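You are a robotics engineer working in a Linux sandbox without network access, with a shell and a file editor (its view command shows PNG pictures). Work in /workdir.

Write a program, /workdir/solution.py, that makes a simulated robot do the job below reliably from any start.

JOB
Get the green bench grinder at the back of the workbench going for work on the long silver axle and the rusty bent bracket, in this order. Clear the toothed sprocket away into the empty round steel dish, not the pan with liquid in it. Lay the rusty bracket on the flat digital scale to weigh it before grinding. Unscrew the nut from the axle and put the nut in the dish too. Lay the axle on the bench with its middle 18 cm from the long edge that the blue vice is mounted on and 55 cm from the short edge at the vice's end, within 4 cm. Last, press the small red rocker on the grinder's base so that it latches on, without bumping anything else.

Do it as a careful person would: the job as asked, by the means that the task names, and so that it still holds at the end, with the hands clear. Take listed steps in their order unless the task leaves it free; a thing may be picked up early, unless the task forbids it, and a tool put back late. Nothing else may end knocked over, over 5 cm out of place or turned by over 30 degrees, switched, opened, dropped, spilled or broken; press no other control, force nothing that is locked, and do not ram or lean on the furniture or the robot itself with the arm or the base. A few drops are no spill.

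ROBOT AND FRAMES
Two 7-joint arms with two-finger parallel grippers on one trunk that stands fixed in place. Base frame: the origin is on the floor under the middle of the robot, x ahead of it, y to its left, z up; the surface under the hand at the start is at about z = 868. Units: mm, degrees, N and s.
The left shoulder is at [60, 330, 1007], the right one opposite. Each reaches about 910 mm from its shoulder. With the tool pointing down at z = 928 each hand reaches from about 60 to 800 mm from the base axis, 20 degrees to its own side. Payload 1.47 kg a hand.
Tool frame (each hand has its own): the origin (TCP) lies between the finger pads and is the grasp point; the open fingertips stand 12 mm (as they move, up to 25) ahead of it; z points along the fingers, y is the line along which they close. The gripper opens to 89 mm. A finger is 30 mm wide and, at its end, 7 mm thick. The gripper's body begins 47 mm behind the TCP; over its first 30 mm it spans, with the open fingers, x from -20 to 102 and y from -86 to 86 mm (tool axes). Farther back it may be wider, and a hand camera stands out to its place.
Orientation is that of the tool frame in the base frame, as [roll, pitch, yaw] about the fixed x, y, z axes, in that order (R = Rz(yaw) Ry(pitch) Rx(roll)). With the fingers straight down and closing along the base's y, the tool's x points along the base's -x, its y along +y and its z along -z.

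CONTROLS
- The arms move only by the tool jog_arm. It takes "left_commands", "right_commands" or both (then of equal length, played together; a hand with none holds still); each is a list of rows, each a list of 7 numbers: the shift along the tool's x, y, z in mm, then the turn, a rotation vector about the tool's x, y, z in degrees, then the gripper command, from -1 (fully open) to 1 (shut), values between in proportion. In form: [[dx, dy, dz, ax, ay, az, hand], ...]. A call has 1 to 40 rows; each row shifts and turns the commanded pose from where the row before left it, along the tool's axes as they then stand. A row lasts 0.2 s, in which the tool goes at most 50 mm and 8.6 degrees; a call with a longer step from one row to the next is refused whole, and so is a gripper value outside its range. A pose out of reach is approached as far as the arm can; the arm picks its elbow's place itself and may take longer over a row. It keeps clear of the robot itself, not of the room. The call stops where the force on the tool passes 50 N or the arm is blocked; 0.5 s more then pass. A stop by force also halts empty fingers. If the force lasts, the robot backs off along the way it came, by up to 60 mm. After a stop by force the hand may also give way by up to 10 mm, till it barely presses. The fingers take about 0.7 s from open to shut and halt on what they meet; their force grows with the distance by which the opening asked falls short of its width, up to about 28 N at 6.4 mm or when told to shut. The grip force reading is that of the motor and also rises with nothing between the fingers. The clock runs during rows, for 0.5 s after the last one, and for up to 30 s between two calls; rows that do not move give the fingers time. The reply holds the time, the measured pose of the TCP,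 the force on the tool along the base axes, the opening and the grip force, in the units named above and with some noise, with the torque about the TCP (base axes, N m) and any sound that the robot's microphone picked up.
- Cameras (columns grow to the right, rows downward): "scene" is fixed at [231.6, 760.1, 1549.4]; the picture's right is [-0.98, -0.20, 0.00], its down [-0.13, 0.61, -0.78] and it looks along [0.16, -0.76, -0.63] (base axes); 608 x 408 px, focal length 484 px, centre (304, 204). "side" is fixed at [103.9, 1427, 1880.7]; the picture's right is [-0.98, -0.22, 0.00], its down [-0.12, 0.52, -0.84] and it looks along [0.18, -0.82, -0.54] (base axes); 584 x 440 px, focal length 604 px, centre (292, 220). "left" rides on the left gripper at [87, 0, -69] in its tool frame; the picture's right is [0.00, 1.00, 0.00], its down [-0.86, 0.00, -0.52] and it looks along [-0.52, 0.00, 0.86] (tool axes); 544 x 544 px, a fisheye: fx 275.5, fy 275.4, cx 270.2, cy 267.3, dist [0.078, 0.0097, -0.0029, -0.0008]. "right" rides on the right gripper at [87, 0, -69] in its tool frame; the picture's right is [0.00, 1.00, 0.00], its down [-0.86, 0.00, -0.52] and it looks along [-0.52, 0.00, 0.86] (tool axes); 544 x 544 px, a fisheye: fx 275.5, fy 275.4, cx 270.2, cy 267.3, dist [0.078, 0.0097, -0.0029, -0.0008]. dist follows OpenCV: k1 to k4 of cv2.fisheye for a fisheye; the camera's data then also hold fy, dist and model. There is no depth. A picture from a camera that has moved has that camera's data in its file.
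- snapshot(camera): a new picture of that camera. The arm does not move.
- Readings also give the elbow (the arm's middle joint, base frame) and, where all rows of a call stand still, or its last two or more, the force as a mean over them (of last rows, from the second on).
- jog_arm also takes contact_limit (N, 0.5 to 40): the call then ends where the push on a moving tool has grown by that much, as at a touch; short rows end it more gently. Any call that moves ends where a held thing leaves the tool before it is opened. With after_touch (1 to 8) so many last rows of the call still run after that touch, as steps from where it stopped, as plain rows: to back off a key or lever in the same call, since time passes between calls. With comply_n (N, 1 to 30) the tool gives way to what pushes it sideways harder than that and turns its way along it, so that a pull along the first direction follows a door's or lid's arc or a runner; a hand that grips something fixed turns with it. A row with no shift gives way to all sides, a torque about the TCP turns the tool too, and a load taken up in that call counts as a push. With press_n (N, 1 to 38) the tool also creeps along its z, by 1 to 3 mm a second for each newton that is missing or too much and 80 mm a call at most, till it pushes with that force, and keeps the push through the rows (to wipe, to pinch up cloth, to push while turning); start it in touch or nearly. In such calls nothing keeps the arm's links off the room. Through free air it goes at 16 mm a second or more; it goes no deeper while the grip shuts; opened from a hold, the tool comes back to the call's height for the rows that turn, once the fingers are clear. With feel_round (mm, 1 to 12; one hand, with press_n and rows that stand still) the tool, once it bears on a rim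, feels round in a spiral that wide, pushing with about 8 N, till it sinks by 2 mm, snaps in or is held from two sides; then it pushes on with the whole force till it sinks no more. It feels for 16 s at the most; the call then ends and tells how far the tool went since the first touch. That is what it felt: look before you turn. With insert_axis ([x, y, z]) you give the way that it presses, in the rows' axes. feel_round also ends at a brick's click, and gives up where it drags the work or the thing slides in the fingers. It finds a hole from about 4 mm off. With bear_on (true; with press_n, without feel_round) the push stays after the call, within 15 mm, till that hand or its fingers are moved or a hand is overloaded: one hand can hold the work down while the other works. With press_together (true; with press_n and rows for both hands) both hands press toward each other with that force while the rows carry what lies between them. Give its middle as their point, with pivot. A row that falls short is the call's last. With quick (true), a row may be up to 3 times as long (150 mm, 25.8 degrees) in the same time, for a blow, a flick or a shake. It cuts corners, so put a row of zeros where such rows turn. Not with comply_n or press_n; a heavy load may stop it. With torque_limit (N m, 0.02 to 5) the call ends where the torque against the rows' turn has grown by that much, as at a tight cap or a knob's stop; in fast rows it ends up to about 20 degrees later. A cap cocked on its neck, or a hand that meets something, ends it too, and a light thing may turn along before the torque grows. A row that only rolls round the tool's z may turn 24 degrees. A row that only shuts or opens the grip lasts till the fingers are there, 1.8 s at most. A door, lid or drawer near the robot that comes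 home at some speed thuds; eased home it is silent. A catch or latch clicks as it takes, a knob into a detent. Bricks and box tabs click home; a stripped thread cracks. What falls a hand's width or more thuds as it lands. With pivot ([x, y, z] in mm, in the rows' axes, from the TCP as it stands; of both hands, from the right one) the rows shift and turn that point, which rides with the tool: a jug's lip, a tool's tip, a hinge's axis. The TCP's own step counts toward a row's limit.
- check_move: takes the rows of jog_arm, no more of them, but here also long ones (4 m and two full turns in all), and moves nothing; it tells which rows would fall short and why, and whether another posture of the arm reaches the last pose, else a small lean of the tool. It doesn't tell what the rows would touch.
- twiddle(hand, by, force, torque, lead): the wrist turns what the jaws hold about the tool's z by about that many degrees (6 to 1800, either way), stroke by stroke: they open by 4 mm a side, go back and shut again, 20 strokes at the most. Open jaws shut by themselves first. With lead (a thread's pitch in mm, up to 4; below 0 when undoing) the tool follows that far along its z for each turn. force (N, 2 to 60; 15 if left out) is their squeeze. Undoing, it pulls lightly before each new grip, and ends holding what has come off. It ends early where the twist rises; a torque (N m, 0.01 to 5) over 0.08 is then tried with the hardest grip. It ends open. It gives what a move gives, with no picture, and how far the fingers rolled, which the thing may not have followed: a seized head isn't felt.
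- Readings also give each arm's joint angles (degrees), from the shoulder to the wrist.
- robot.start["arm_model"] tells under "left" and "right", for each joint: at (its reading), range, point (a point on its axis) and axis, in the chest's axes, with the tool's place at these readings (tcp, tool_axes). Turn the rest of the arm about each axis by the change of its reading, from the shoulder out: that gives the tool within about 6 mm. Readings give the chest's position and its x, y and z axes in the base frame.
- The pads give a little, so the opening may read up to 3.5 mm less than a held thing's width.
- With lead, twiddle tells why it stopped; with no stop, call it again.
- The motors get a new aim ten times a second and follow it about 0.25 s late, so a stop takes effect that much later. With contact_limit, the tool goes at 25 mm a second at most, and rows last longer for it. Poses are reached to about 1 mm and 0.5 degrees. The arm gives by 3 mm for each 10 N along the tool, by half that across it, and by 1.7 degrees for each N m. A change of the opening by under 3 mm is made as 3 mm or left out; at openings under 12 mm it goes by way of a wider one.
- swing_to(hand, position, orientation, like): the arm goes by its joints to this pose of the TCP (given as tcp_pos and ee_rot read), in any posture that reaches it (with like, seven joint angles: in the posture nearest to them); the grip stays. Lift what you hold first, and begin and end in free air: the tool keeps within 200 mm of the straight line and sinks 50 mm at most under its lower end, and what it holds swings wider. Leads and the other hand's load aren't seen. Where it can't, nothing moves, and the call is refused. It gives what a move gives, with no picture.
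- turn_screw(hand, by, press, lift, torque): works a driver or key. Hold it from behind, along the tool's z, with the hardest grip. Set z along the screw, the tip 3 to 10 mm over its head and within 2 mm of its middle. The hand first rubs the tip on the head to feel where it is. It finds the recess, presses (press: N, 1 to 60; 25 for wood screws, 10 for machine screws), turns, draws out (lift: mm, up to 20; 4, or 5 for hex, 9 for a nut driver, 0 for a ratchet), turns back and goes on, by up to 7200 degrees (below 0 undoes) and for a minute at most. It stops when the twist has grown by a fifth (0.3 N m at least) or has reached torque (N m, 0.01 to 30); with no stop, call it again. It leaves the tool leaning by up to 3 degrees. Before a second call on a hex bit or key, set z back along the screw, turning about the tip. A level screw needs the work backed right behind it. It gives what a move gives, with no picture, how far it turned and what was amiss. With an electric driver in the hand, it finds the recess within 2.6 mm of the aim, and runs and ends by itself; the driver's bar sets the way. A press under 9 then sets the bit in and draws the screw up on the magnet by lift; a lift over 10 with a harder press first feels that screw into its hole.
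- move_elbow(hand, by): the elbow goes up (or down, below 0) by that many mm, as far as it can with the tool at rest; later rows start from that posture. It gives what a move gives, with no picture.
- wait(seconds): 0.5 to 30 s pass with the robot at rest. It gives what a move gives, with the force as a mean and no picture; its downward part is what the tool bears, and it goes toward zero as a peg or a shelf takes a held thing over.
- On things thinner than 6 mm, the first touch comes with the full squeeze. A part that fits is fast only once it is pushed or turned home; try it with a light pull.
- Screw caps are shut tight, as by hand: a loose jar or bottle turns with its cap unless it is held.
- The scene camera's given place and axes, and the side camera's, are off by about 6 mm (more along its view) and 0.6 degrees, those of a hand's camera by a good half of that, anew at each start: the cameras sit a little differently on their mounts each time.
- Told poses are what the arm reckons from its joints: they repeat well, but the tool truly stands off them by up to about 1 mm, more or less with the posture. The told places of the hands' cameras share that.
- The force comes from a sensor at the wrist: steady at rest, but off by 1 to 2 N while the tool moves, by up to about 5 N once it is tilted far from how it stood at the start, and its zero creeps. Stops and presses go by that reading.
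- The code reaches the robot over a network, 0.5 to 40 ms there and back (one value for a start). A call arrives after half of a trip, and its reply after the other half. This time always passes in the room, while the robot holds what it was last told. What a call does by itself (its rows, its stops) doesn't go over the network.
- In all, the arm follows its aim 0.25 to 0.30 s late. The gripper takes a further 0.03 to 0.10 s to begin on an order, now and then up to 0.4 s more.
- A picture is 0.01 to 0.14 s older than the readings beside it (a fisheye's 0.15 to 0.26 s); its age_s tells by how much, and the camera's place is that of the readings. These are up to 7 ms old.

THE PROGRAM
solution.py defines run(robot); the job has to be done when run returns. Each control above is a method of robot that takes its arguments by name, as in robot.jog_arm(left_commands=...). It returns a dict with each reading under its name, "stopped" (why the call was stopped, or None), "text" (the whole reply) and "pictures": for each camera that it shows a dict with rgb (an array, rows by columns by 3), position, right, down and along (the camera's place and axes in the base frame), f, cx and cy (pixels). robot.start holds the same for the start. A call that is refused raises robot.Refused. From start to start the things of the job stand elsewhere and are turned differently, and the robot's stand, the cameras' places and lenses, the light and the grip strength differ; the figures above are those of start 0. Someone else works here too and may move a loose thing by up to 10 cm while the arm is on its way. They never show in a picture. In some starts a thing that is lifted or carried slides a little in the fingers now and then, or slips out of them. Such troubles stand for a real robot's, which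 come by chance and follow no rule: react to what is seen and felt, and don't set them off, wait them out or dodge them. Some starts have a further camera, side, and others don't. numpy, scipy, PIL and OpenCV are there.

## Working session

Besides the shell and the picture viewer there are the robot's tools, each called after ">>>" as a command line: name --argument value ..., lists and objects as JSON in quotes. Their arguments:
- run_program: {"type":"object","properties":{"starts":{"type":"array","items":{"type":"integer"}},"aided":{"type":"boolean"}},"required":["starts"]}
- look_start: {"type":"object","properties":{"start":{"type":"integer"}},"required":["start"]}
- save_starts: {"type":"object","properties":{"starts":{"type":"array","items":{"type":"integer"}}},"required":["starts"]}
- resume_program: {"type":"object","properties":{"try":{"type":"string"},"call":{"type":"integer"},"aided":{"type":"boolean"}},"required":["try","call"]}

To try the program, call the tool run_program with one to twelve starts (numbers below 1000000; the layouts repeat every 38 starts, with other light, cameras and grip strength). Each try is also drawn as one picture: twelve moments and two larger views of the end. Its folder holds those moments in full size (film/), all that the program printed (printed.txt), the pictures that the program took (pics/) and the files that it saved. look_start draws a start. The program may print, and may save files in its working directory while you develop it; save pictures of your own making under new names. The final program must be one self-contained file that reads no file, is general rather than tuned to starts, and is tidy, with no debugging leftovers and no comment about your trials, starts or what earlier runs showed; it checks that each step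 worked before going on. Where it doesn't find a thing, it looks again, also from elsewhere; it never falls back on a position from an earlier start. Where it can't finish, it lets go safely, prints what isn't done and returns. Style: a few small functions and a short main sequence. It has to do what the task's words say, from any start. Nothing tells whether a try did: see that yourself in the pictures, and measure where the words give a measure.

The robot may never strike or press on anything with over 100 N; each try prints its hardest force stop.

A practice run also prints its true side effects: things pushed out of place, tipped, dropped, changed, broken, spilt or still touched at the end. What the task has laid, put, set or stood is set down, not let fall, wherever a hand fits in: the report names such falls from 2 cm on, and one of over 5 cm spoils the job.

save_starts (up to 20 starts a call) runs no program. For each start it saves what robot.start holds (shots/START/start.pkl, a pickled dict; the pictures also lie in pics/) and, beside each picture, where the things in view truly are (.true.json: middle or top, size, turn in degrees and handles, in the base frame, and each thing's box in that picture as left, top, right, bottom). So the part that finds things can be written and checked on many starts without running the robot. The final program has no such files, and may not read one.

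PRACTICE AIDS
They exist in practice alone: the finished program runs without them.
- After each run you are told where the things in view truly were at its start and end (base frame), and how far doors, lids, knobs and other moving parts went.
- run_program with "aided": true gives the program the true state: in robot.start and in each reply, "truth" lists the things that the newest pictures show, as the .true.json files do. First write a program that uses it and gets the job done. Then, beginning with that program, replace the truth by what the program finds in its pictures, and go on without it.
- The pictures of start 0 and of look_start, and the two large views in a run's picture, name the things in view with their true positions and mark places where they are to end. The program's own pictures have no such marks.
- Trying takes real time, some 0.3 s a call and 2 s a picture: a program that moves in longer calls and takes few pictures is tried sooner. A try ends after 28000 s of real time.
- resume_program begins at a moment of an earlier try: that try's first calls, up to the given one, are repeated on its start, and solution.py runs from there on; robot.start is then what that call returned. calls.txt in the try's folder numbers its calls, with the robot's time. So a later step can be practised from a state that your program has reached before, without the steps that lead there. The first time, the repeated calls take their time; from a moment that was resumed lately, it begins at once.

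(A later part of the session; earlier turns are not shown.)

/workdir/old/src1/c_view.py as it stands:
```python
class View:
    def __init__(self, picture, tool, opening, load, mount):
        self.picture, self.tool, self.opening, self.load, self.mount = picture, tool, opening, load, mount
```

```bash
cd /workdir && cat b.sh && wc -l src/*.py && cat src/a_head.py src/b_hand.py
```

```text
cat src/a_head.py src/b_hand.py src/c_view.py src/d_plan.py src/e_job.py "$@" > solution.py
  219 src/a_head.py
  106 src/b_hand.py
  220 src/c_view.py
  157 src/d_plan.py
  309 src/e_job.py
   12 src/z_collect.py
   55 src/z_log.py
   13 src/z_true.py
   38 src/z_truth.py
 1129 total
"""Tidy the bench, take the nut off the axle and switch the grinder on.

Poses are 4 x 4 matrices in the base frame (mm). A thing's pose has its origin on the surface under it.
"""
import contextlib
import functools
import itertools
from collections import namedtuple

import cv2
import numpy as np
from numpy.linalg import inv, norm
from scipy.optimize import least_squares
from scipy.spatial.transform import Rotation

BENCH = 868.0
UP = np.array([0.0, 0.0, 1.0])
FULL_OPEN = 88.8
NOTHING = np.zeros((0, 3))
SHOULDER = {"left": np.array([60.0, 330.0, 1007.0]), "right": np.array([60.0, -330.0, 1007.0])}
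# Joint angles with the elbow up, for an arm that stands aside and for the one that turns the nut.
PARKED, TWISTING = [-22, -38, -13, 111, -8, 106, 12], [12, 0, 5, 112, 62, 60, -9]

# Room that each thing takes, as boxes (x0, x1, y0, y1, z0, z1) in its own frame, its foot first.
# For round things x is the radius.
BULK = {
    "sprocket": [(-37, 37, -1, 1, 0, 10)],
    "dish": [(64, 73, -1, 1, 0, 26), (68, 76, -1, 1, 26, 42)],
    "bracket": [(-59, 59, -15, 15, 0, 4), (55, 59, -15, 15, 0, 35)],
    "axle": [(-99, 99, -6, 6, 3, 16), (-99, -90, -11, 11, 0, 19), (87, 99, -11, 11, 0, 19)],
    "shaft": [(-99, 99, -6, 6, 1, 16), (-99, -90, -11, 11, 0, 19)],
    "nut": [(-11, 11, -1, 1, 0, 10)],
    "scale": [(-110, 110, -85, 85, 0, 18)],
    "vice": [(-136, -3, -85, 85, 0, 20), (-80, -4, -38, 38, 0, 80), (-230, -75, -68, 68, 0, 124)],
    "grinder": [(6, 155, -76, 76, 0, 58), (0, 6, -9, 9, 12, 44), (30, 150, -112, 112, 56, 80),
                (13, 150, -112, 112, 80, 193)]
    + [(x0, x1, y - w, y + w, z0, z1) for y in (-139, 139)
       for x0, x1, w, z0, z1 in ((-11, 170, 30, 32, 218), (-37, 0, 32, 60, 105), (-3, 40, 50, 185, 235))],
    "bench": [(90, 900, -600, -95, 0, 125), (220, 900, -600, -120, 0, 400)],
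}
ROUND = ("sprocket", "dish", "nut")
THREAD = 1.5
VICE_TO_CORNER = (-138, -170)
LOOSE = ("scale", "dish", "sprocket", "bracket", "axle", "shaft", "nut")
FLOOR = {"bench": 0.0, "mark": 0.0, "dish": 14.0, "scale": 18.0}


class Trouble(Exception):
    """A step that could not be done."""


# ---------------------------------------------------------------- geometry

def unit(v):
    return np.asarray(v, float) / norm(v)


def shift(x=0.0, y=0.0, z=0.0):
    T = np.eye(4)
    T[:3, 3] = x, y, z
    return T


def turn(axes, *degrees):
    T = np.eye(4)
    T[:3, :3] = Rotation.from_euler(axes, degrees, degrees=True).as_matrix().reshape(3, 3)
    return T


def pose(p, z, x):
    """The pose at p with its z axis along z and its x axis as near to x as can be."""
    z = unit(z)
    y = unit(np.cross(z, x))
    T = shift(*p)
    T[:3, :3] = np.column_stack([np.cross(y, z), y, z])
    return T


def carry(T, points):
    return np.asarray(points, float) @ T[:3, :3].T + T[:3, 3]


def gap(A, B):
    return norm(A[:3, 3] - B[:3, 3])


def angle(A, B):
    return np.degrees(Rotation.from_matrix(A[:3, :3].T @ B[:3, :3]).magnitude())


def yaw_of(T):
    return np.degrees(np.arctan2(T[1, 0], T[0, 0]))


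def box_points(boxes, pitch):
    """Points on the faces of boxes."""
    out = []
    for box in boxes:
        lo, hi = np.array(box[0::2], float), np.array(box[1::2], float)
        axes = [np.linspace(a, b, int(np.ceil(abs(b - a) / pitch)) + 1) for a, b in zip(lo, hi)]
        grid = np.stack(np.meshgrid(*axes), -1).reshape(-1, 3)
        out.append(grid[((grid == lo) | (grid == hi)).any(1)])
    return np.vstack(out)


def circle(radius, x=0.0, y=0.0, n=48):
    t = np.linspace(0, 2 * np.pi, n + 1)
    return np.column_stack([x + radius * np.cos(t), y + radius * np.sin(t)])


def thing_points(name):
    if name in ROUND:
        return np.vstack([np.insert(circle(b[1], n=16), 2, z, 1) for b in BULK[name] for z in b[4:]])
    return box_points(BULK[name], 12)


def without(things, *names):
    return {name: T for name, T in things.items() if name in BULK and name not in names}


def floor_at(things, points):
    """How high over the bench a thing would lie at these points; -1 off the bench or inside another thing."""
    floor = (carry(inv(things["bench"]), points)[..., :2] > 0).all(-1) - 1.0
    for name in sorted(without(things, "bench"), key=lambda name: name not in FLOOR):
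        x, y, _ = np.moveaxis(carry(inv(things[name]), points), -1, 0)
        x0, x1, y0, y1 = np.add(BULK[name][0][:4], [8, -8, 8, -8])
        inside = np.hypot(x, y) < x1 if name in ROUND else (x0 < x) & (x < x1) & (y0 < y) & (y < y1)
        floor = np.where(inside, FLOOR.get(name, -1), floor)
    return floor


def lying(T):
    """The nearest pose that lies flat on the bench."""
    return shift(*T[:2, 3], BENCH) @ turn("z", yaw_of(T))


# ---------------------------------------------------------------- the hand's shape, reach and clearance

def tip(opening):
    """How far the fingertips stand ahead of the TCP."""
    return float(np.interp(opening, [0, 22, 45, 56, 67, 78, 89], [24.6, 25.4, 23.7, 22, 19.5, 16.3, 12.3]))


def hand_boxes(opening):
    """Fingers with their links, and the gripper's body."""
    y, z, link = opening / 2, tip(opening), 56 + 0.36 * opening
    finger = [(-15, 15, y, y + 6, z - 13, z), (-15, 15, y, y + 13, z - 50, z - 13),
              (-14, 14, y, y + 26, -50, z - 50), (-14, 14, y, link, -85, -35 - 0.16 * opening)]
    fingers = [(a, b, s * c, s * d, e, f) for a, b, c, d, e, f in finger for s in (-1, 1)]
    return fingers, [(-24, 35, -53, 53, -80, -45), (-37, 38, -53, 53, -200, -80)]


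@functools.cache
def hand_points(opening):
    fingers, body = hand_boxes(opening)
    fittings = [(-58, -37, -18, 18, -119, -81), (73, 111, -15, 15, -102, -65), (38, 73, -6, 6, -128, -98)]
    wrist = [np.insert(circle(r, n=20), 2, z, 1) for r, z in ((75, -215), (115, -250))]
    return np.vstack([box_points(fingers[:4], 8), box_points(fingers[4:] + body + fittings, 18)] + wrist)


def clearance(poses, points, things):
    """The least distance from the tool's points, at any of these poses, to these things; below 0 inside them."""
    cloud = np.vstack([carry(T, points) for T in poses])
    least = 100.0
    for name, T in things.items():
        local = carry(inv(T), cloud)
        if name in ROUND:
            local = np.column_stack([np.hypot(local[:, 0], local[:, 1]), 0 * local[:, 0], local[:, 2]])
        first, last = local.min(0), local.max(0)
        for box in BULK[name]:
            lo, hi = np.array(box[0::2]), np.array(box[1::2])
            if np.maximum(lo - last, first - hi).max() < max(least, 0):
                outside = np.maximum(lo - local, local - hi)
                least = min(least, (norm(np.maximum(outside, 0), axis=1) + np.minimum(outside.max(1), 0)).min())
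    return least


def unrolled(side, p, z):
    """The tool's pose at p, pointing along z, with the last joint about midway."""
    out = unit(unit((p - SHOULDER[side])[:2]) + unit((p - 247 * z - SHOULDER[side])[:2]))
    out = np.append(out, 0)
    return pose(p, z, out + (out @ z) / (1 - z[2]) * (UP - z))


def roll_of(side, T):
    return yaw_of(inv(unrolled(side, T[:3, 3], T[:3, 2])) @ T)


def reaches(side, T):
    arm = T[:3, 3] - 247 * T[:3, 2] - SHOULDER[side]
    along = arm @ T[:3, 2]
    stretch = np.hypot(along, norm(arm - along * T[:3, 2]) - 76)
    return 165 < stretch < 636 and (stretch < 560 or abs(roll_of(side, T)) < 171)


def strain(side, T):
    """A cost for postures near the last joint's stop."""
    roll = abs(roll_of(side, T))
    return roll / 90 + max(roll - 160, 0) / 5


def straight(A, B, pace):
    """Poses on the shortest way from A to B, a row apart."""
    swing = Rotation.from_matrix(A[:3, :3].T @ B[:3, :3]).as_rotvec()
    path = []
    for t in np.linspace(0, 1, int(max(gap(A, B) / pace, angle(A, B) / 7)) + 2)[1:]:
        path.append((1 - t) * A + t * B)
        path[-1][:3, :3] = A[:3, :3] @ Rotation.from_rotvec(t * swing).as_matrix()
    return path


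def sweep(side, a, b):
    """Poses a row apart between two stops, each given as place, pointing direction and roll."""
    for n in itertools.count(int(max(norm(a[:3] - b[:3]) / 30, abs(a[6] - b[6]) / 8)) + 2):
        path = [unrolled(side, s[:3], unit(s[3:6])) @ turn("z", s[6]) for s in np.linspace(a, b, n)]
        if max(map(angle, path, path[1:])) < 8.4:
            return path[1:]


# ---------------------------------------------------------------- one arm

class Hand:
    def __init__(self, robot, side, readings):
        self.robot, self.side, self.readings = robot, side, readings
        self.aim = self.measured()
        self.asked = FULL_OPEN
        self.mount, self.wood = np.zeros(6), []
        self.held, self.failed, self.heard = None, [], ""

    def read(self, key):
        return self.readings[f"{self.side}_{key}"]

    def measured(self):
        return shift(*self.read("tcp_pos")) @ turn("xyz", *self.read("ee_rot"))

    def here(self):
        """The commanded pose, which falls back to the measured one where the arm did not follow."""
        now = self.measured()
        if gap(now, self.aim) > 2.5 or angle(now, self.aim) > 1.5:
            self.aim = now
        return self.aim

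    def call(self, control, **arguments):
        reply = getattr(self.robot, control)(**arguments)
        self.readings.update(reply)
        self.heard += "".join(line for line in reply["text"].splitlines() if line.startswith("heard"))
        return reply

    def jog(self, rows, **options):
        command = float(np.clip(1 - 2 * self.asked / FULL_OPEN, -1, 1))
        rows = [[*map(float, row), command] for row in rows]
        return self.call("jog_arm", **{f"{self.side}_commands": rows}, **options)

    def follow(self, path, **options):
        """Go through the poses; False if the call was stopped on the way."""
        for i in range(0, len(path), 40):
            part = [self.here()] + path[i:i + 40]
            steps = [inv(A) @ B for A, B in zip(part, part[1:])]
            rows = [[*S[:3, 3], *Rotation.from_matrix(S[:3, :3]).as_rotvec(degrees=True)] for S in steps]
            stopped = self.jog(rows, **options)["stopped"]
            self.aim = self.measured() if stopped else part[-1]
            if stopped:
                return False
        return True

    def go(self, T, pace=25.0, **options):
        return self.follow(straight(self.here(), T, pace), **options)

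    def feel(self, T, force=3.5, pace=5.0):
        """Go straight toward T, gently; True if something was touched on the way."""
        return not self.go(T, pace, contact_limit=force)

    def grip(self, opening):
        self.asked = opening
        self.jog([[0] * 6])

    def holds(self):
        """Whether the thing that was taken is still between the fingers; if not, it is written off."""
        if self.held and not max(self.held.width - 4, 2) < self.read("width") < self.held.width + 4:
            self.held = None
        return self.held is not None

    def load(self):
        return load_points(self.held) if self.held else NOTHING

    def ends(self, T):
        """The present pose and T as stops of a sweep, which rolls the way that the last joint allows."""
        first, last = (np.r_[S[:3, 3], S[:3, 2], roll_of(self.side, S)] for S in (self.here(), T))
        joint = self.read("joint angles")[6] * (1 if self.side == "right" else -1)
        first[6] += 360 * round((joint - first[6]) / 360)
        return first, last

    def travel(self, T, things):
        """Go to T through free air, higher up and nearer the shoulder where the straight way is tight."""
        first, last = self.ends(T)
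        points, best = np.vstack([hand_points(self.read("width")), self.load()]), None
        for rise, pull in ((0, 0), (40, 0), (30, 60), (80, 40), (80, 120), (140, 120), (160, 220)):
            height = min(first[2], last[2]) + rise
            stops = [first, *(self.drawn_in(stop, height, pull) for stop in (first, last) if rise), last]
            path = [P for a, b in zip(stops, stops[1:]) for P in sweep(self.side, a, b)]
            room = min(clearance(path, points, things), 30) - 20 * (not all(reaches(self.side, P) for P in path))
            if best is None or room > best[0] + 3:
                best = room, path
            if room >= 27:
                break
        arrived = self.follow(best[1]) and gap(self.measured(), T) < 6 and angle(self.measured(), T) < 3
        if arrived and self.read("elbow")[2] < 1180:
            self.call("move_elbow", hand=self.side, by=80)
        return arrived

    def drawn_in(self, stop, height, pull):
        arm = (stop[:3] - SHOULDER[self.side])[:2]
        return np.r_[stop[:2] - unit(arm) * np.clip(norm(arm) - 380, 0, pull), max(height, stop[2]), stop[3:]]

    def unwind(self, posture):
        """Where the upper arm has twisted away from a posture, swing it back, with the tool in free air."""
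        if abs(self.read("joint angles")[2] - posture[2]) > 30:
            with contextlib.suppress(self.robot.Refused):
                self.call("swing_to", hand=self.side, position=[*map(float, self.read("tcp_pos"))],
                          orientation=[*map(float, self.read("ee_rot"))], like=posture)

    def look(self, at_load=False):
        self.call("wait", seconds=0.5)
        picture = self.call("snapshot", camera=self.side)["pictures"][self.side]
        return View(self, picture, NOTHING if at_load else self.load())
```

```bash
cd /workdir && cat src/c_view.py
```

```text
# ---------------------------------------------------------------- seeing

Fit = namedtuple("Fit", "score share pose")  # A score over 1 counts as seen; share is the part that is in view.


class View:
    """One picture of a hand's fisheye camera, less what the hand and its load hide."""

    def __init__(self, hand, picture, hidden=NOTHING):
        self.hand, self.lens = hand, picture
        self.told = shift(*picture["position"])
        self.told[:3, :3] = np.column_stack([picture[axis] for axis in ("right", "down", "along")])
        self.logs = np.log(cv2.GaussianBlur(np.float32(picture["rgb"]), (0, 0), 0.6) + 12)
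        self.free = cv2.circle(np.zeros(self.logs.shape[:2], np.uint8), (272, 272), 300, 1, -1)
        self.free[432:] = 0
        for part in [box_points([box], 10) for box in hand_boxes(hand.read("width"))[0]] + [hidden]:
            if len(part):
                cv2.fillConvexPoly(self.free, cv2.convexHull(np.int32(self.pixels(carry(hand.measured(), part)))), 0)
        self.free = cv2.erode(self.free, np.ones((13, 13)), borderValue=0)

    def camera(self):
        return self.told @ shift(*self.hand.mount[:3]) @ turn("xyz", *self.hand.mount[3:])

    def pixels(self, points):
        x, y, z = np.moveaxis(carry(inv(self.camera()), points), -1, 0)
        r = np.hypot(x, y) + 1e-9
        t = np.minimum(np.arctan2(r, z), 1.5)
        s = t * np.polyval([*self.lens["dist"][::-1], 1], t * t) / r
        return np.stack([self.lens["cx"] + self.lens["f"] * s * x, self.lens["cy"] + self.lens["fy"] * s * y], -1)

    def flat(self, points):
        """The colours (as logarithms) at a grid of points, and how well each of them is seen."""
        uv = np.float32(self.pixels(points))
        sight = points - self.camera()[:3, 3]
        detail = abs(sight @ unit(np.cross(points[0, 1] - points[0, 0], points[1, 0] - points[0, 0])))
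        detail *= (300 / norm(sight, axis=-1)) ** 3 / 300
        free = cv2.remap(self.free, uv, None, cv2.INTER_NEAREST)
        return cv2.remap(self.logs, uv, None, cv2.INTER_LINEAR, borderMode=cv2.BORDER_REPLICATE), free * detail


def grid(T, span, pitch):
    """A square of points on the x-y plane of T."""
    steps = np.arange(-int(span / pitch), int(span / pitch) + 1) * pitch
    return carry(T, np.stack([*np.meshgrid(steps, steps), np.zeros((len(steps),) * 2)], -1))


def calibrate(views):
    """Find how the cameras truly sit on the hands, from marks on the bench that show in two views."""
    points, flats, pairs = grid(shift(560, 50, BENCH), 520, 1.3), [], []
    for view in views:
        logs, detail = view.flat(points)
        grey = logs.mean(-1)
        grain = cv2.GaussianBlur(grey, (0, 0), 1) - cv2.GaussianBlur(grey, (0, 0), 5)
        plain = (detail > 0.2) & (abs(grey - np.median(grey[detail > 0.2])) < 0.6) & (abs(grain) < 0.25)
        view.hand.wood.append(np.median(logs[plain], 0))
        flats.append((np.uint8(np.clip(128 + 800 * grain, 0, 255)), cv2.erode(np.uint8(plain), np.ones((15, 15)))))
    for (a, (first, plain)), (b, (second, also)) in itertools.combinations(zip(views, flats), 2):
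        here = cv2.goodFeaturesToTrack(first, 60, 0.05, 14, mask=plain & also, blockSize=7)
        if here is not None:
            there = cv2.calcOpticalFlowPyrLK(first, second, here, None, winSize=(21, 21), maxLevel=1)[0]
            back = cv2.calcOpticalFlowPyrLK(second, first, there, None, winSize=(21, 21), maxLevel=1)[0]
            good = (norm(back - here, axis=-1) < 0.4) & (norm(there - here, axis=-1) < 12)
            ends = [points[0, 0] + np.insert(1.3 * p[good], 2, 0, 1) for p in (here, there)]
            pairs.append([(view, carry(inv(view.camera()), p)) for view, p in zip((a, b), ends)])
    hands = list({view.hand: None for view in views})

    def on_bench(view, rays):
        camera = view.camera()
        rays = rays @ camera[:3, :3].T
        return camera[:2, 3] + rays[:, :2] * (BENCH - camera[2, 3]) / rays[:, 2:]

    def misfit(mounts):
        for hand, mount in zip(hands, mounts.reshape(-1, 6)):
            hand.mount = mount * [3, 3, 3, 0.35, 0.35, 0.35]
        return np.concatenate([(on_bench(*a) - on_bench(*b)).ravel() for a, b in pairs] + [mounts] * 4)

    mounts = np.zeros(6 * len(hands))
    for slack in (3.0, 1.0):
        mounts = least_squares(misfit, mounts, loss="cauchy", f_scale=slack).x
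    misfit(mounts)


def edges(height, weight, *lines):
    """A layer of a shape: edges along these polylines. Places and directions are complex numbers."""
    places, directions = [], []
    for line in lines:
        line = np.asarray(line, float) @ [1, 1j]
        for a, b in zip(line, line[1:]):
            n = int(abs(b - a) * 2) + 1
            places += list(a + (b - a) * (np.arange(n) + 0.5) / n)
            directions += [-((b - a) / abs(b - a)) ** 2] * n
    return height, "edge", np.array(places), np.array(directions) * weight / len(places)


def tint(height, weight, tone, inside, outside):
    """A layer of a shape: a tone that lies along some polylines and not along others."""
    inner, outer = edges(0, 1, *inside)[2], edges(0, 1, *outside)[2]
    return height, tone, np.r_[inner, outer], weight * np.r_[np.full(len(inner), 1 / len(inner)),
                                                             np.full(len(outer), -1 / len(outer))]


def frame(x0, x1, y0, y1):
    return [(x0, y0), (x1, y0), (x1, y1), (x0, y1), (x0, y0)]


def rails(x0, x1, *ys):
    return [[(x0, y), (x1, y)] for y in ys]


TEETH = [carry(turn("z", k * 360 / 14), [(30, -4, 0), (36.5, -0.8, 0), (36.5, 0.8, 0), (30, 4, 0)])[:, :2]
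         for k in range(14)]
HEAD = [(-90.5, -6), (-90.5, -10), (-98.5, -10), (-98.5, 10), (-90.5, 10), (-90.5, 6)]
NUT_END = [(88, -6), (88, -10), (97.5, -10), (97.5, 10), (88, 10), (88, 6)]
SHINE = tint(11, 0.3, "bright", rails(-97, 78, -3, 0, 3), [frame(-106, 106, -14, 14)])

# What each thing looks like from above: (turn after which it looks the same, least score, layers).
SHAPES = {
    "sprocket": (360 / 14, 0.27, [edges(6, 0.4, *TEETH), edges(7, 0.2, circle(28.5)),
                                 edges(9, 0.2, circle(10.3)), edges(9, 0.2, circle(17))]),
    "dish": (0, 0.42, [edges(42, 0.55, circle(74.5)), edges(3, 0.3, circle(63)),
                      tint(3, 0.15, "bright", [circle(54)], [circle(100)])]),
    "bracket": (360, 0.42, [edges(4, 0.35, [(45, -15), (-58.5, -15), (-58.5, 15), (45, 15)]),
                            edges(5, 0.15, circle(4.8, -45.5), circle(4.8, 19.5)),
                            edges(35, 0.15, frame(55.3, 59.3, -15, 15)),
                            tint(4, 0.35, "rust", rails(-54, 52, -10, 0, 10), [frame(-66, 70, -22, 22)])]),
    "axle": (360, 0.53, [edges(9.5, 0.3, *rails(-88, 78, -6, 6)), edges(11, 0.25, HEAD, NUT_END), SHINE,
                         edges(13, 0.05, [(79, -4), (79, 4)]),
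                         tint(13, 0.1, "bright", rails(-86, -81, -2, 2), rails(81, 86, -2, 2))]),
    "shaft": (360, 0.5, [edges(8, 0.35, *rails(-88, 95, -6, 6)), edges(11, 0.35, HEAD), SHINE]),
    "nut": (60, 0.5, [edges(10, 0.6, circle(11, n=6)), edges(10, 0.4, circle(5.6))]),
    "scale": (360, 0.5, [edges(18, 0.5, *rails(-92, 92, -84, 84), *([(x, -66), (x, 66)] for x in (-109, 109))),
                         edges(18, 0.2, frame(-98, -74, -30, 30), circle(8.5, -86, -55)),
                         tint(18, 0.3, "bright", [frame(-65, 98, -72, 72)], [frame(-122, 122, -97, 97)])]),
    "vice": (360, 0.42, [edges(10, 0.3, *rails(-120, -20, -84, 84), [(-5, -68), (-5, 68)]),
                        edges(20, 0.2, circle(8, -39, -67), circle(8, -39, 67)),
                        tint(10, 0.5, "blue", [frame(-125, -13, -77, 77)], rails(-125, 5, -94, 94) + [[(5, -94), (5, 94)]])]),
    "grinder": (360, 0.5, [edges(100, 0.45, frame(-35.5, -3.5, -169, -109), frame(-35.5, -3.5, 109, 169)),
                           tint(30, 0.3, "rust", rails(-2, 8, -5, 0, 5), rails(2, 12, -18, -14, 14, 18)),
                           tint(45, 0.25, "green", [frame(20, 90, -60, 60)], [frame(-70, -20, -60, 60)])]),
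    "bench": (360, 0.5, [edges(0, 0.5, [(0, 0), (420, 0)]), edges(0, 0.5, [(0, 0), (0, 70)], [(0, 280), (0, 800)])]),
}
TONES = {"bright": [0.55, 0.55, 0.55], "rust": [3, -3, 0], "blue": [-1.6, 0, 1.6], "green": [-4, 5, -1]}


def evidence(views, points, kind):
    """Edge directions or a tone over a grid of points, as the views show them together; and where any view sees."""
    total, weight, pitch = np.zeros(points.shape[:2], complex), 0, norm(points[0, 1] - points[0, 0])
    for view in views:
        logs, detail = view.flat(points)
        if kind == "edge":
            blur = max(0.8, 0.9 / pitch)
            logs = cv2.GaussianBlur(logs, (0, 0), blur)
            slopes = (np.gradient(logs, axis=1) + 1j * np.gradient(logs, axis=0)) * blur
            shown = (slopes ** 2).mean(-1) / ((abs(slopes) ** 2).mean(-1) + 0.025 ** 2)
        else:
            shown = np.clip((logs - np.median(view.hand.wood, 0)) @ TONES[kind], 0, 1)
        total, weight = total + shown * detail ** 2, weight + detail ** 2
    return total / (weight + 0.003), weight > 0.003


def match(layers, views, T, span, pitch, yaws):
    """For each of these yaws, a shape's scores on a grid round T; with the share of the shape that is in view at T."""
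    reach = int(max(abs(layer[2]).max() for layer in layers) / pitch) + 1
    width, fields, share = (int(span / pitch) + reach + 0.5) * pitch, [], 0
    for height, kind, places, weights in layers:
        field, visible = evidence(views, grid(T @ shift(z=height), width, pitch), kind)
        fields.append(planes(field))
        share += visible[cells(places / pitch, visible)] @ abs(weights) / (1 if kind == "edge" else 2)
    for yaw in yaws:
        scores, spin = 0, np.exp(1j * np.radians(yaw))
        for field, (_, kind, places, weights) in zip(fields, layers):
            kernel = np.zeros((2 * reach + 1,) * 2, complex)
            np.add.at(kernel, cells(places * spin / pitch, kernel), weights * (spin ** 2 if kind == "edge" else 1))
            scores = scores + cv2.matchTemplate(field, planes(kernel), cv2.TM_CCORR)
        yield yaw, scores, share


def planes(array):
    return np.float32(np.dstack([array.real, array.imag]))


def cells(places, array):
    return tuple(np.int32(np.round(part)) + len(array) // 2 for part in (places.imag, places.real))


def locate(name, views, T, span, swing=180.0, allowed=None):
    """The best fit of a thing's shape within a span and a swing of T, on the x-y plane of T."""
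    period, least, layers = SHAPES[name]
    radius = max(abs(layer[2]).max() for layer in layers)
    coarse, swing = np.interp(radius, [50, 120, 800], [1.3, 3, 6]), min(swing, period / 2)
    for span, pitch in ((span, coarse), (2 * coarse, coarse / 3)):
        step = np.degrees(2.2 * pitch / radius)
        yaws, points = np.linspace(-swing, swing, 2 * int(np.ceil(swing / step)) + 1), grid(T, span, pitch)
        barred = ~allowed(points) if allowed else 0
        score, yaw, cell, share = max(((scores - barred).max() - abs(yaw) / 8000, yaw, (scores - barred).argmax(), share)
                                      for yaw, scores, share in match(layers, views, T, span, pitch, yaws))
        T, swing = shift(*points.reshape(-1, 3)[cell] - T[:3, 3]) @ T @ turn("z", yaw), min(swing, step)
    return Fit(score / max(share, 0.5) / least, share, T)


def search(name, views, things, T, span, swing=180.0):
    """The best fit of a thing within a span and a swing of T, on the bench or on what else it may lie."""
    around = without(things, name) if name in ("sprocket", "bracket", "nut") else {"bench": things["bench"]}
    points, fits = grid(lying(T), span, min(span, 20)), [Fit(0.0, 0.0, T)]
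    floors = floor_at(around, points)
    for floor in np.unique(floors[floors >= 0]):
        low, high = points[floors == floor].min(0), points[floors == floor].max(0)
        middle = shift(*(low + high) / 2 + floor * UP) @ turn("z", yaw_of(T))
        fits.append(locate(name, views, middle, min(span, (high - low).max() / 2 + 20), swing,
                           lambda places: floor_at(around, places) == floor))
    return max(fits, key=lambda fit: fit.score * max(fit.share, 0.5))


def follow_up(name, view, things, T):
    """The fit of a thing that was last known at T: there, unless it shows clearly better some way off."""
    shape = "shaft" if name == "axle" else name
    near, far = (search(shape, [view], without(things, name), T, span, 75) for span in (9, 130))
    return near if near.score * near.share > 0.8 * far.score * far.share else far
```

```bash
cd /workdir && cat src/d_plan.py
```

```text
# ---------------------------------------------------------------- grips and resting places

Grip = namedtuple("Grip", "name tool opening width cost low", defaults=[False])
Plan = namedtuple("Plan", "score hand grip tool hover opening", defaults=[0])
NO_PLAN = Plan(-np.inf, None, None, None, None)
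TOP_DOWN = turn("x", 180)
HOVER = 105.0


def grips(name):
    """Ways to take a thing: the tool's pose in the thing's frame, the opening before and the width when held."""
    def pinch(place, opening, width, cost=0.0):
        return Grip(name, place @ shift(z=tip(width) + 0.7) @ TOP_DOWN, opening, width, cost, low=True)

    if name == "sprocket":
        return [pinch(turn("z", 90 + (k + 0.5) * 360 / 14), opening, 72, cost)
                for k in range(14) for opening, cost in ((FULL_OPEN, 0), (81, 4))]
    if name == "nut":
        return [pinch(turn("z", 60 * k), opening, 19, cost) for k in range(6) for opening, cost in ((40, 0), (28, 3))]
    if name != "bracket":
        return [pinch(shift(x) @ turn("z", flip), opening, 12, abs(x) / 4 + (45 - opening) / 5)
                for x in (0, 15, -15, -35) for opening in (45, 26) for flip in (180, 0)[:1 + (name == "shaft")]]
    out = [pinch(shift(x) @ turn("z", flip), 44, 30, 6 + abs(x - 10) / 8) for x in (10, -10) for flip in (0, 180)]
    for lean, flip in itertools.product((0, 12, -12, 22, -22, 32, -32, 42, -42), (0, 180)):
        tool = shift(z=18 + 15 * abs(np.sin(np.radians(lean)))) @ turn("y", lean) @ TOP_DOWN @ turn("z", flip)
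        tool = tool @ shift(z=-14)
        out += [Grip(name, shift(57.3, aside) @ turn("z", 90) @ tool, opening, 4.5, abs(lean) / 8 + abs(aside) / 3 + cost)
                for aside in (0, 8, -8) for opening, cost in ((34, 0), (18, 3))]
        out.append(Grip(name, shift(55, 0, -2) @ tool, 50, 30, 8 + abs(lean) / 8))
    return out


def load_points(grip):
    return carry(inv(grip.tool), thing_points(grip.name))


def berths(things, name, onto):
    """Where a thing may be set down: its pose there, the lean of the hand, and a cost."""
    yaws = [turn("z", a) for a in range(0, 360, 20)]
    place = things[onto] @ shift(z=FLOOR[onto])
    if onto == "bench":
        return [(place @ shift(x, y) @ yaw, 0, abs(y - 400) / 100)
                for x in (110, 200, 290) for y in (280, 350, 420, 650) for yaw in yaws[::3]]
    if onto == "scale":
        return [(place @ shift(x) @ yaw, 0, (18 - x) / 4) for x in (18, 0) for yaw in yaws]
    if onto == "mark":
        return [(place @ shift(x, y) @ turn("z", a), 0, np.hypot(x, y) / 6 + abs(np.cos(np.radians(a))) * 4)
                for x, y in [(0, 0), *circle(24, n=8)[1:]] for a in range(0, 360, 15)]
    if name == "sprocket":
        return [(place @ yaw @ shift(aside), lean, lean / 3 + (aside == 0) * 4)
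                for lean in (0, 8, 16) for aside in (13, -13, 0) for yaw in yaws]
    spots = [place @ yaw @ shift(aside) for aside in (42, 36, 26) for yaw in yaws]
    return [(spot @ turn("z", a), lean, lean / 5 + max(53 - gap(spot, things["sprocket"]), 0) + (a % 180 > 0) * 3)
            for spot in spots for a in range(0, 360, 45) for lean in (0, 12, 24)]


def best_way(hand, T, opening, things, carried=NOTHING, lifted=NOTHING, least=1.5):
    """(score, hover pose) of the freest straight way up from a pose at the work, with a load set down or taken up."""
    best, points = (-np.inf, None), hand_points(opening)
    if not reaches(hand.side, T) or carry(T, points[points[:, 2] < -40])[:, 2].min() < BENCH + 12:
        return best
    if any(gap(T, failed) < 12 and angle(T, failed) < 10 for failed in hand.failed):
        return best
    for way in [UP] + [-T[:3, 2]] * int(T[2, 2] > -0.99) + [UP - [0.6, 0, 0]] * (len(lifted) > 0):
        path = [shift(*way * height / way[2]) @ T for height in (0, 12, 25, 45, 70, HOVER)]
        room = min(clearance(path, np.vstack([points, carried]), things), 12)
        if len(lifted) and room > best[0]:
            room -= max(min(clearance([T], lifted, things), 6) - clearance(path[1:], lifted, things), 0)
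        if room > max(least, best[0] + 0.5) and reaches(hand.side, path[-1]):
            best = room, path[-1]
        if best[0] == 12:
            break
    return best[0] - strain(hand.side, T), best[1]


def detour(hand, T):
    """A small cost for leaving the hand's present pose."""
    return min(norm((T - hand.here())[:2, 3]) / 80 + angle(T, hand.here()) / 15, 2.0)


def leaned(side, T, degrees, ahead=16):
    """T tipped about the fingertips, so that the fingers point further out from the shoulder."""
    tips = shift(*carry(T, [0, 0, ahead]))
    out = turn("z", np.degrees(np.arctan2(*(T[:3, 3] - SHOULDER[side])[1::-1])))
    return tips @ out @ turn("y", -degrees) @ inv(out) @ inv(tips) @ T


def plan_berth(things, hand, grip, onto):
    """The best way to set down a thing that is held with this grip."""
    load = load_points(grip)
    around, best = without(things, grip.name, {"scale": "scale", "dish": "sprocket"}.get(onto)), NO_PLAN
    for rest, lean, cost in sorted(berths(things, grip.name, onto), key=lambda berth: berth[2]):
        if grip.name in ROUND:
            rest = rest @ turn("z", -yaw_of(grip.tool))
        T = leaned(hand.side, rest @ grip.tool, lean)
        cost += detour(hand, T)
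        if 12 - cost - strain(hand.side, T) > best.score:
            score, hover = best_way(hand, T, grip.width + 10, around, carried=load)
            if score - cost > best.score:
                best = Plan(score - cost, hand, grip, T, hover)
    return best


def plan_grip(things, hands, name, onto):
    """The best way to take a thing, with a grip in which it can also be set down."""
    on_scale = things[name][2, 3] > BENCH + FLOOR["scale"] - 2
    around, options = without(things, name, "scale" if on_scale else name), []
    for grip, hand in itertools.product(grips(name), hands):
        T = things[name] @ grip.tool
        score, hover = best_way(hand, T, grip.opening, around, lifted=load_points(grip))
        far = norm((T[:3, 3] - SHOULDER[hand.side])[:2]) / 200
        options.append(Plan(score - grip.cost - far - detour(hand, T), hand, grip, T, hover, grip.opening))
    best, onward = NO_PLAN, {}
    for plan in sorted(options, key=lambda option: -option.score):
        if plan.score + 12 > best.score:
            key = plan.hand.side, (name not in ROUND) and plan.grip.tool[:3, :3].round(1).tobytes()
            if key not in onward:
                onward[key] = max(plan_berth(things, plan.hand, plan.grip, onto).score, -40)
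            if plan.score + onward[key] > best.score:
                best = plan._replace(score=plan.score + onward[key])
    return best


def plan_press(things, hands):
    """The best way to set shut fingertips just before the lower half of the rocker."""
    best = NO_PLAN
    for hand, lean, aside in itertools.product(hands, (22, 26, 30, 33), (0, -12, -25, 12, 25, -40, 40)):
        T = things["grinder"] @ shift(-7, 0, 20) @ turn("z", aside) @ turn("y", 180 - lean) @ shift(15, 0, -tip(0))
        score, hover = best_way(hand, T, 0, without(things), least=3.5)
        cost = abs(aside) / 20 + abs(lean - 26) / 10 + abs(T[1, 3] - SHOULDER[hand.side][1]) / 100
        if score - cost > best.score:
            best = Plan(score - cost, hand, None, T, hover)
    return best


def plan_slide(things, hands, name, planner, distances):
    """(way to set shut fingertips on a thing, their stroke) so that the planner then finds room."""
    inside = name == "dish"
    group = {name, "sprocket", "nut"} & set(things) if inside else {name}
    around = without(things, *group)
    for distance, bearing in itertools.product(distances, (180, 150, -150, 120, -120, 90, -90, 0)):
        way = (things["bench"] @ turn("z", bearing))[:3, 0]
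        after = things | {member: shift(*way * distance) @ things[member] for member in group}
        if ((inv(things["bench"]) @ after[name])[:2, 3].min() < 50
                or clearance([after[name]], thing_points(name), around) < 4 or planner(after).score < -3):
            continue
        tips, options = things[name][:3, 3] + (42 * way + 30 * UP if inside else 2 * UP), []
        for hand, roll, lean in itertools.product(hands, (0, 180) if inside else (0, 90, 180, 270), (0, 12, 24, 34)):
            T = leaned(hand.side, pose(tips, -UP, way) @ turn("z", roll + 90) @ shift(z=-tip(0)), lean, tip(0))
            score, hover = best_way(hand, T, 0, without(things) if inside else around)
            options.append(Plan(score - lean / 8, hand, None, T, hover))
        best = max(options, key=lambda option: option.score)
        if best.hover is not None:
            return best, way * (distance + 25 * inside)
    raise Trouble(f"there is no room for a hand at the {name}")
```

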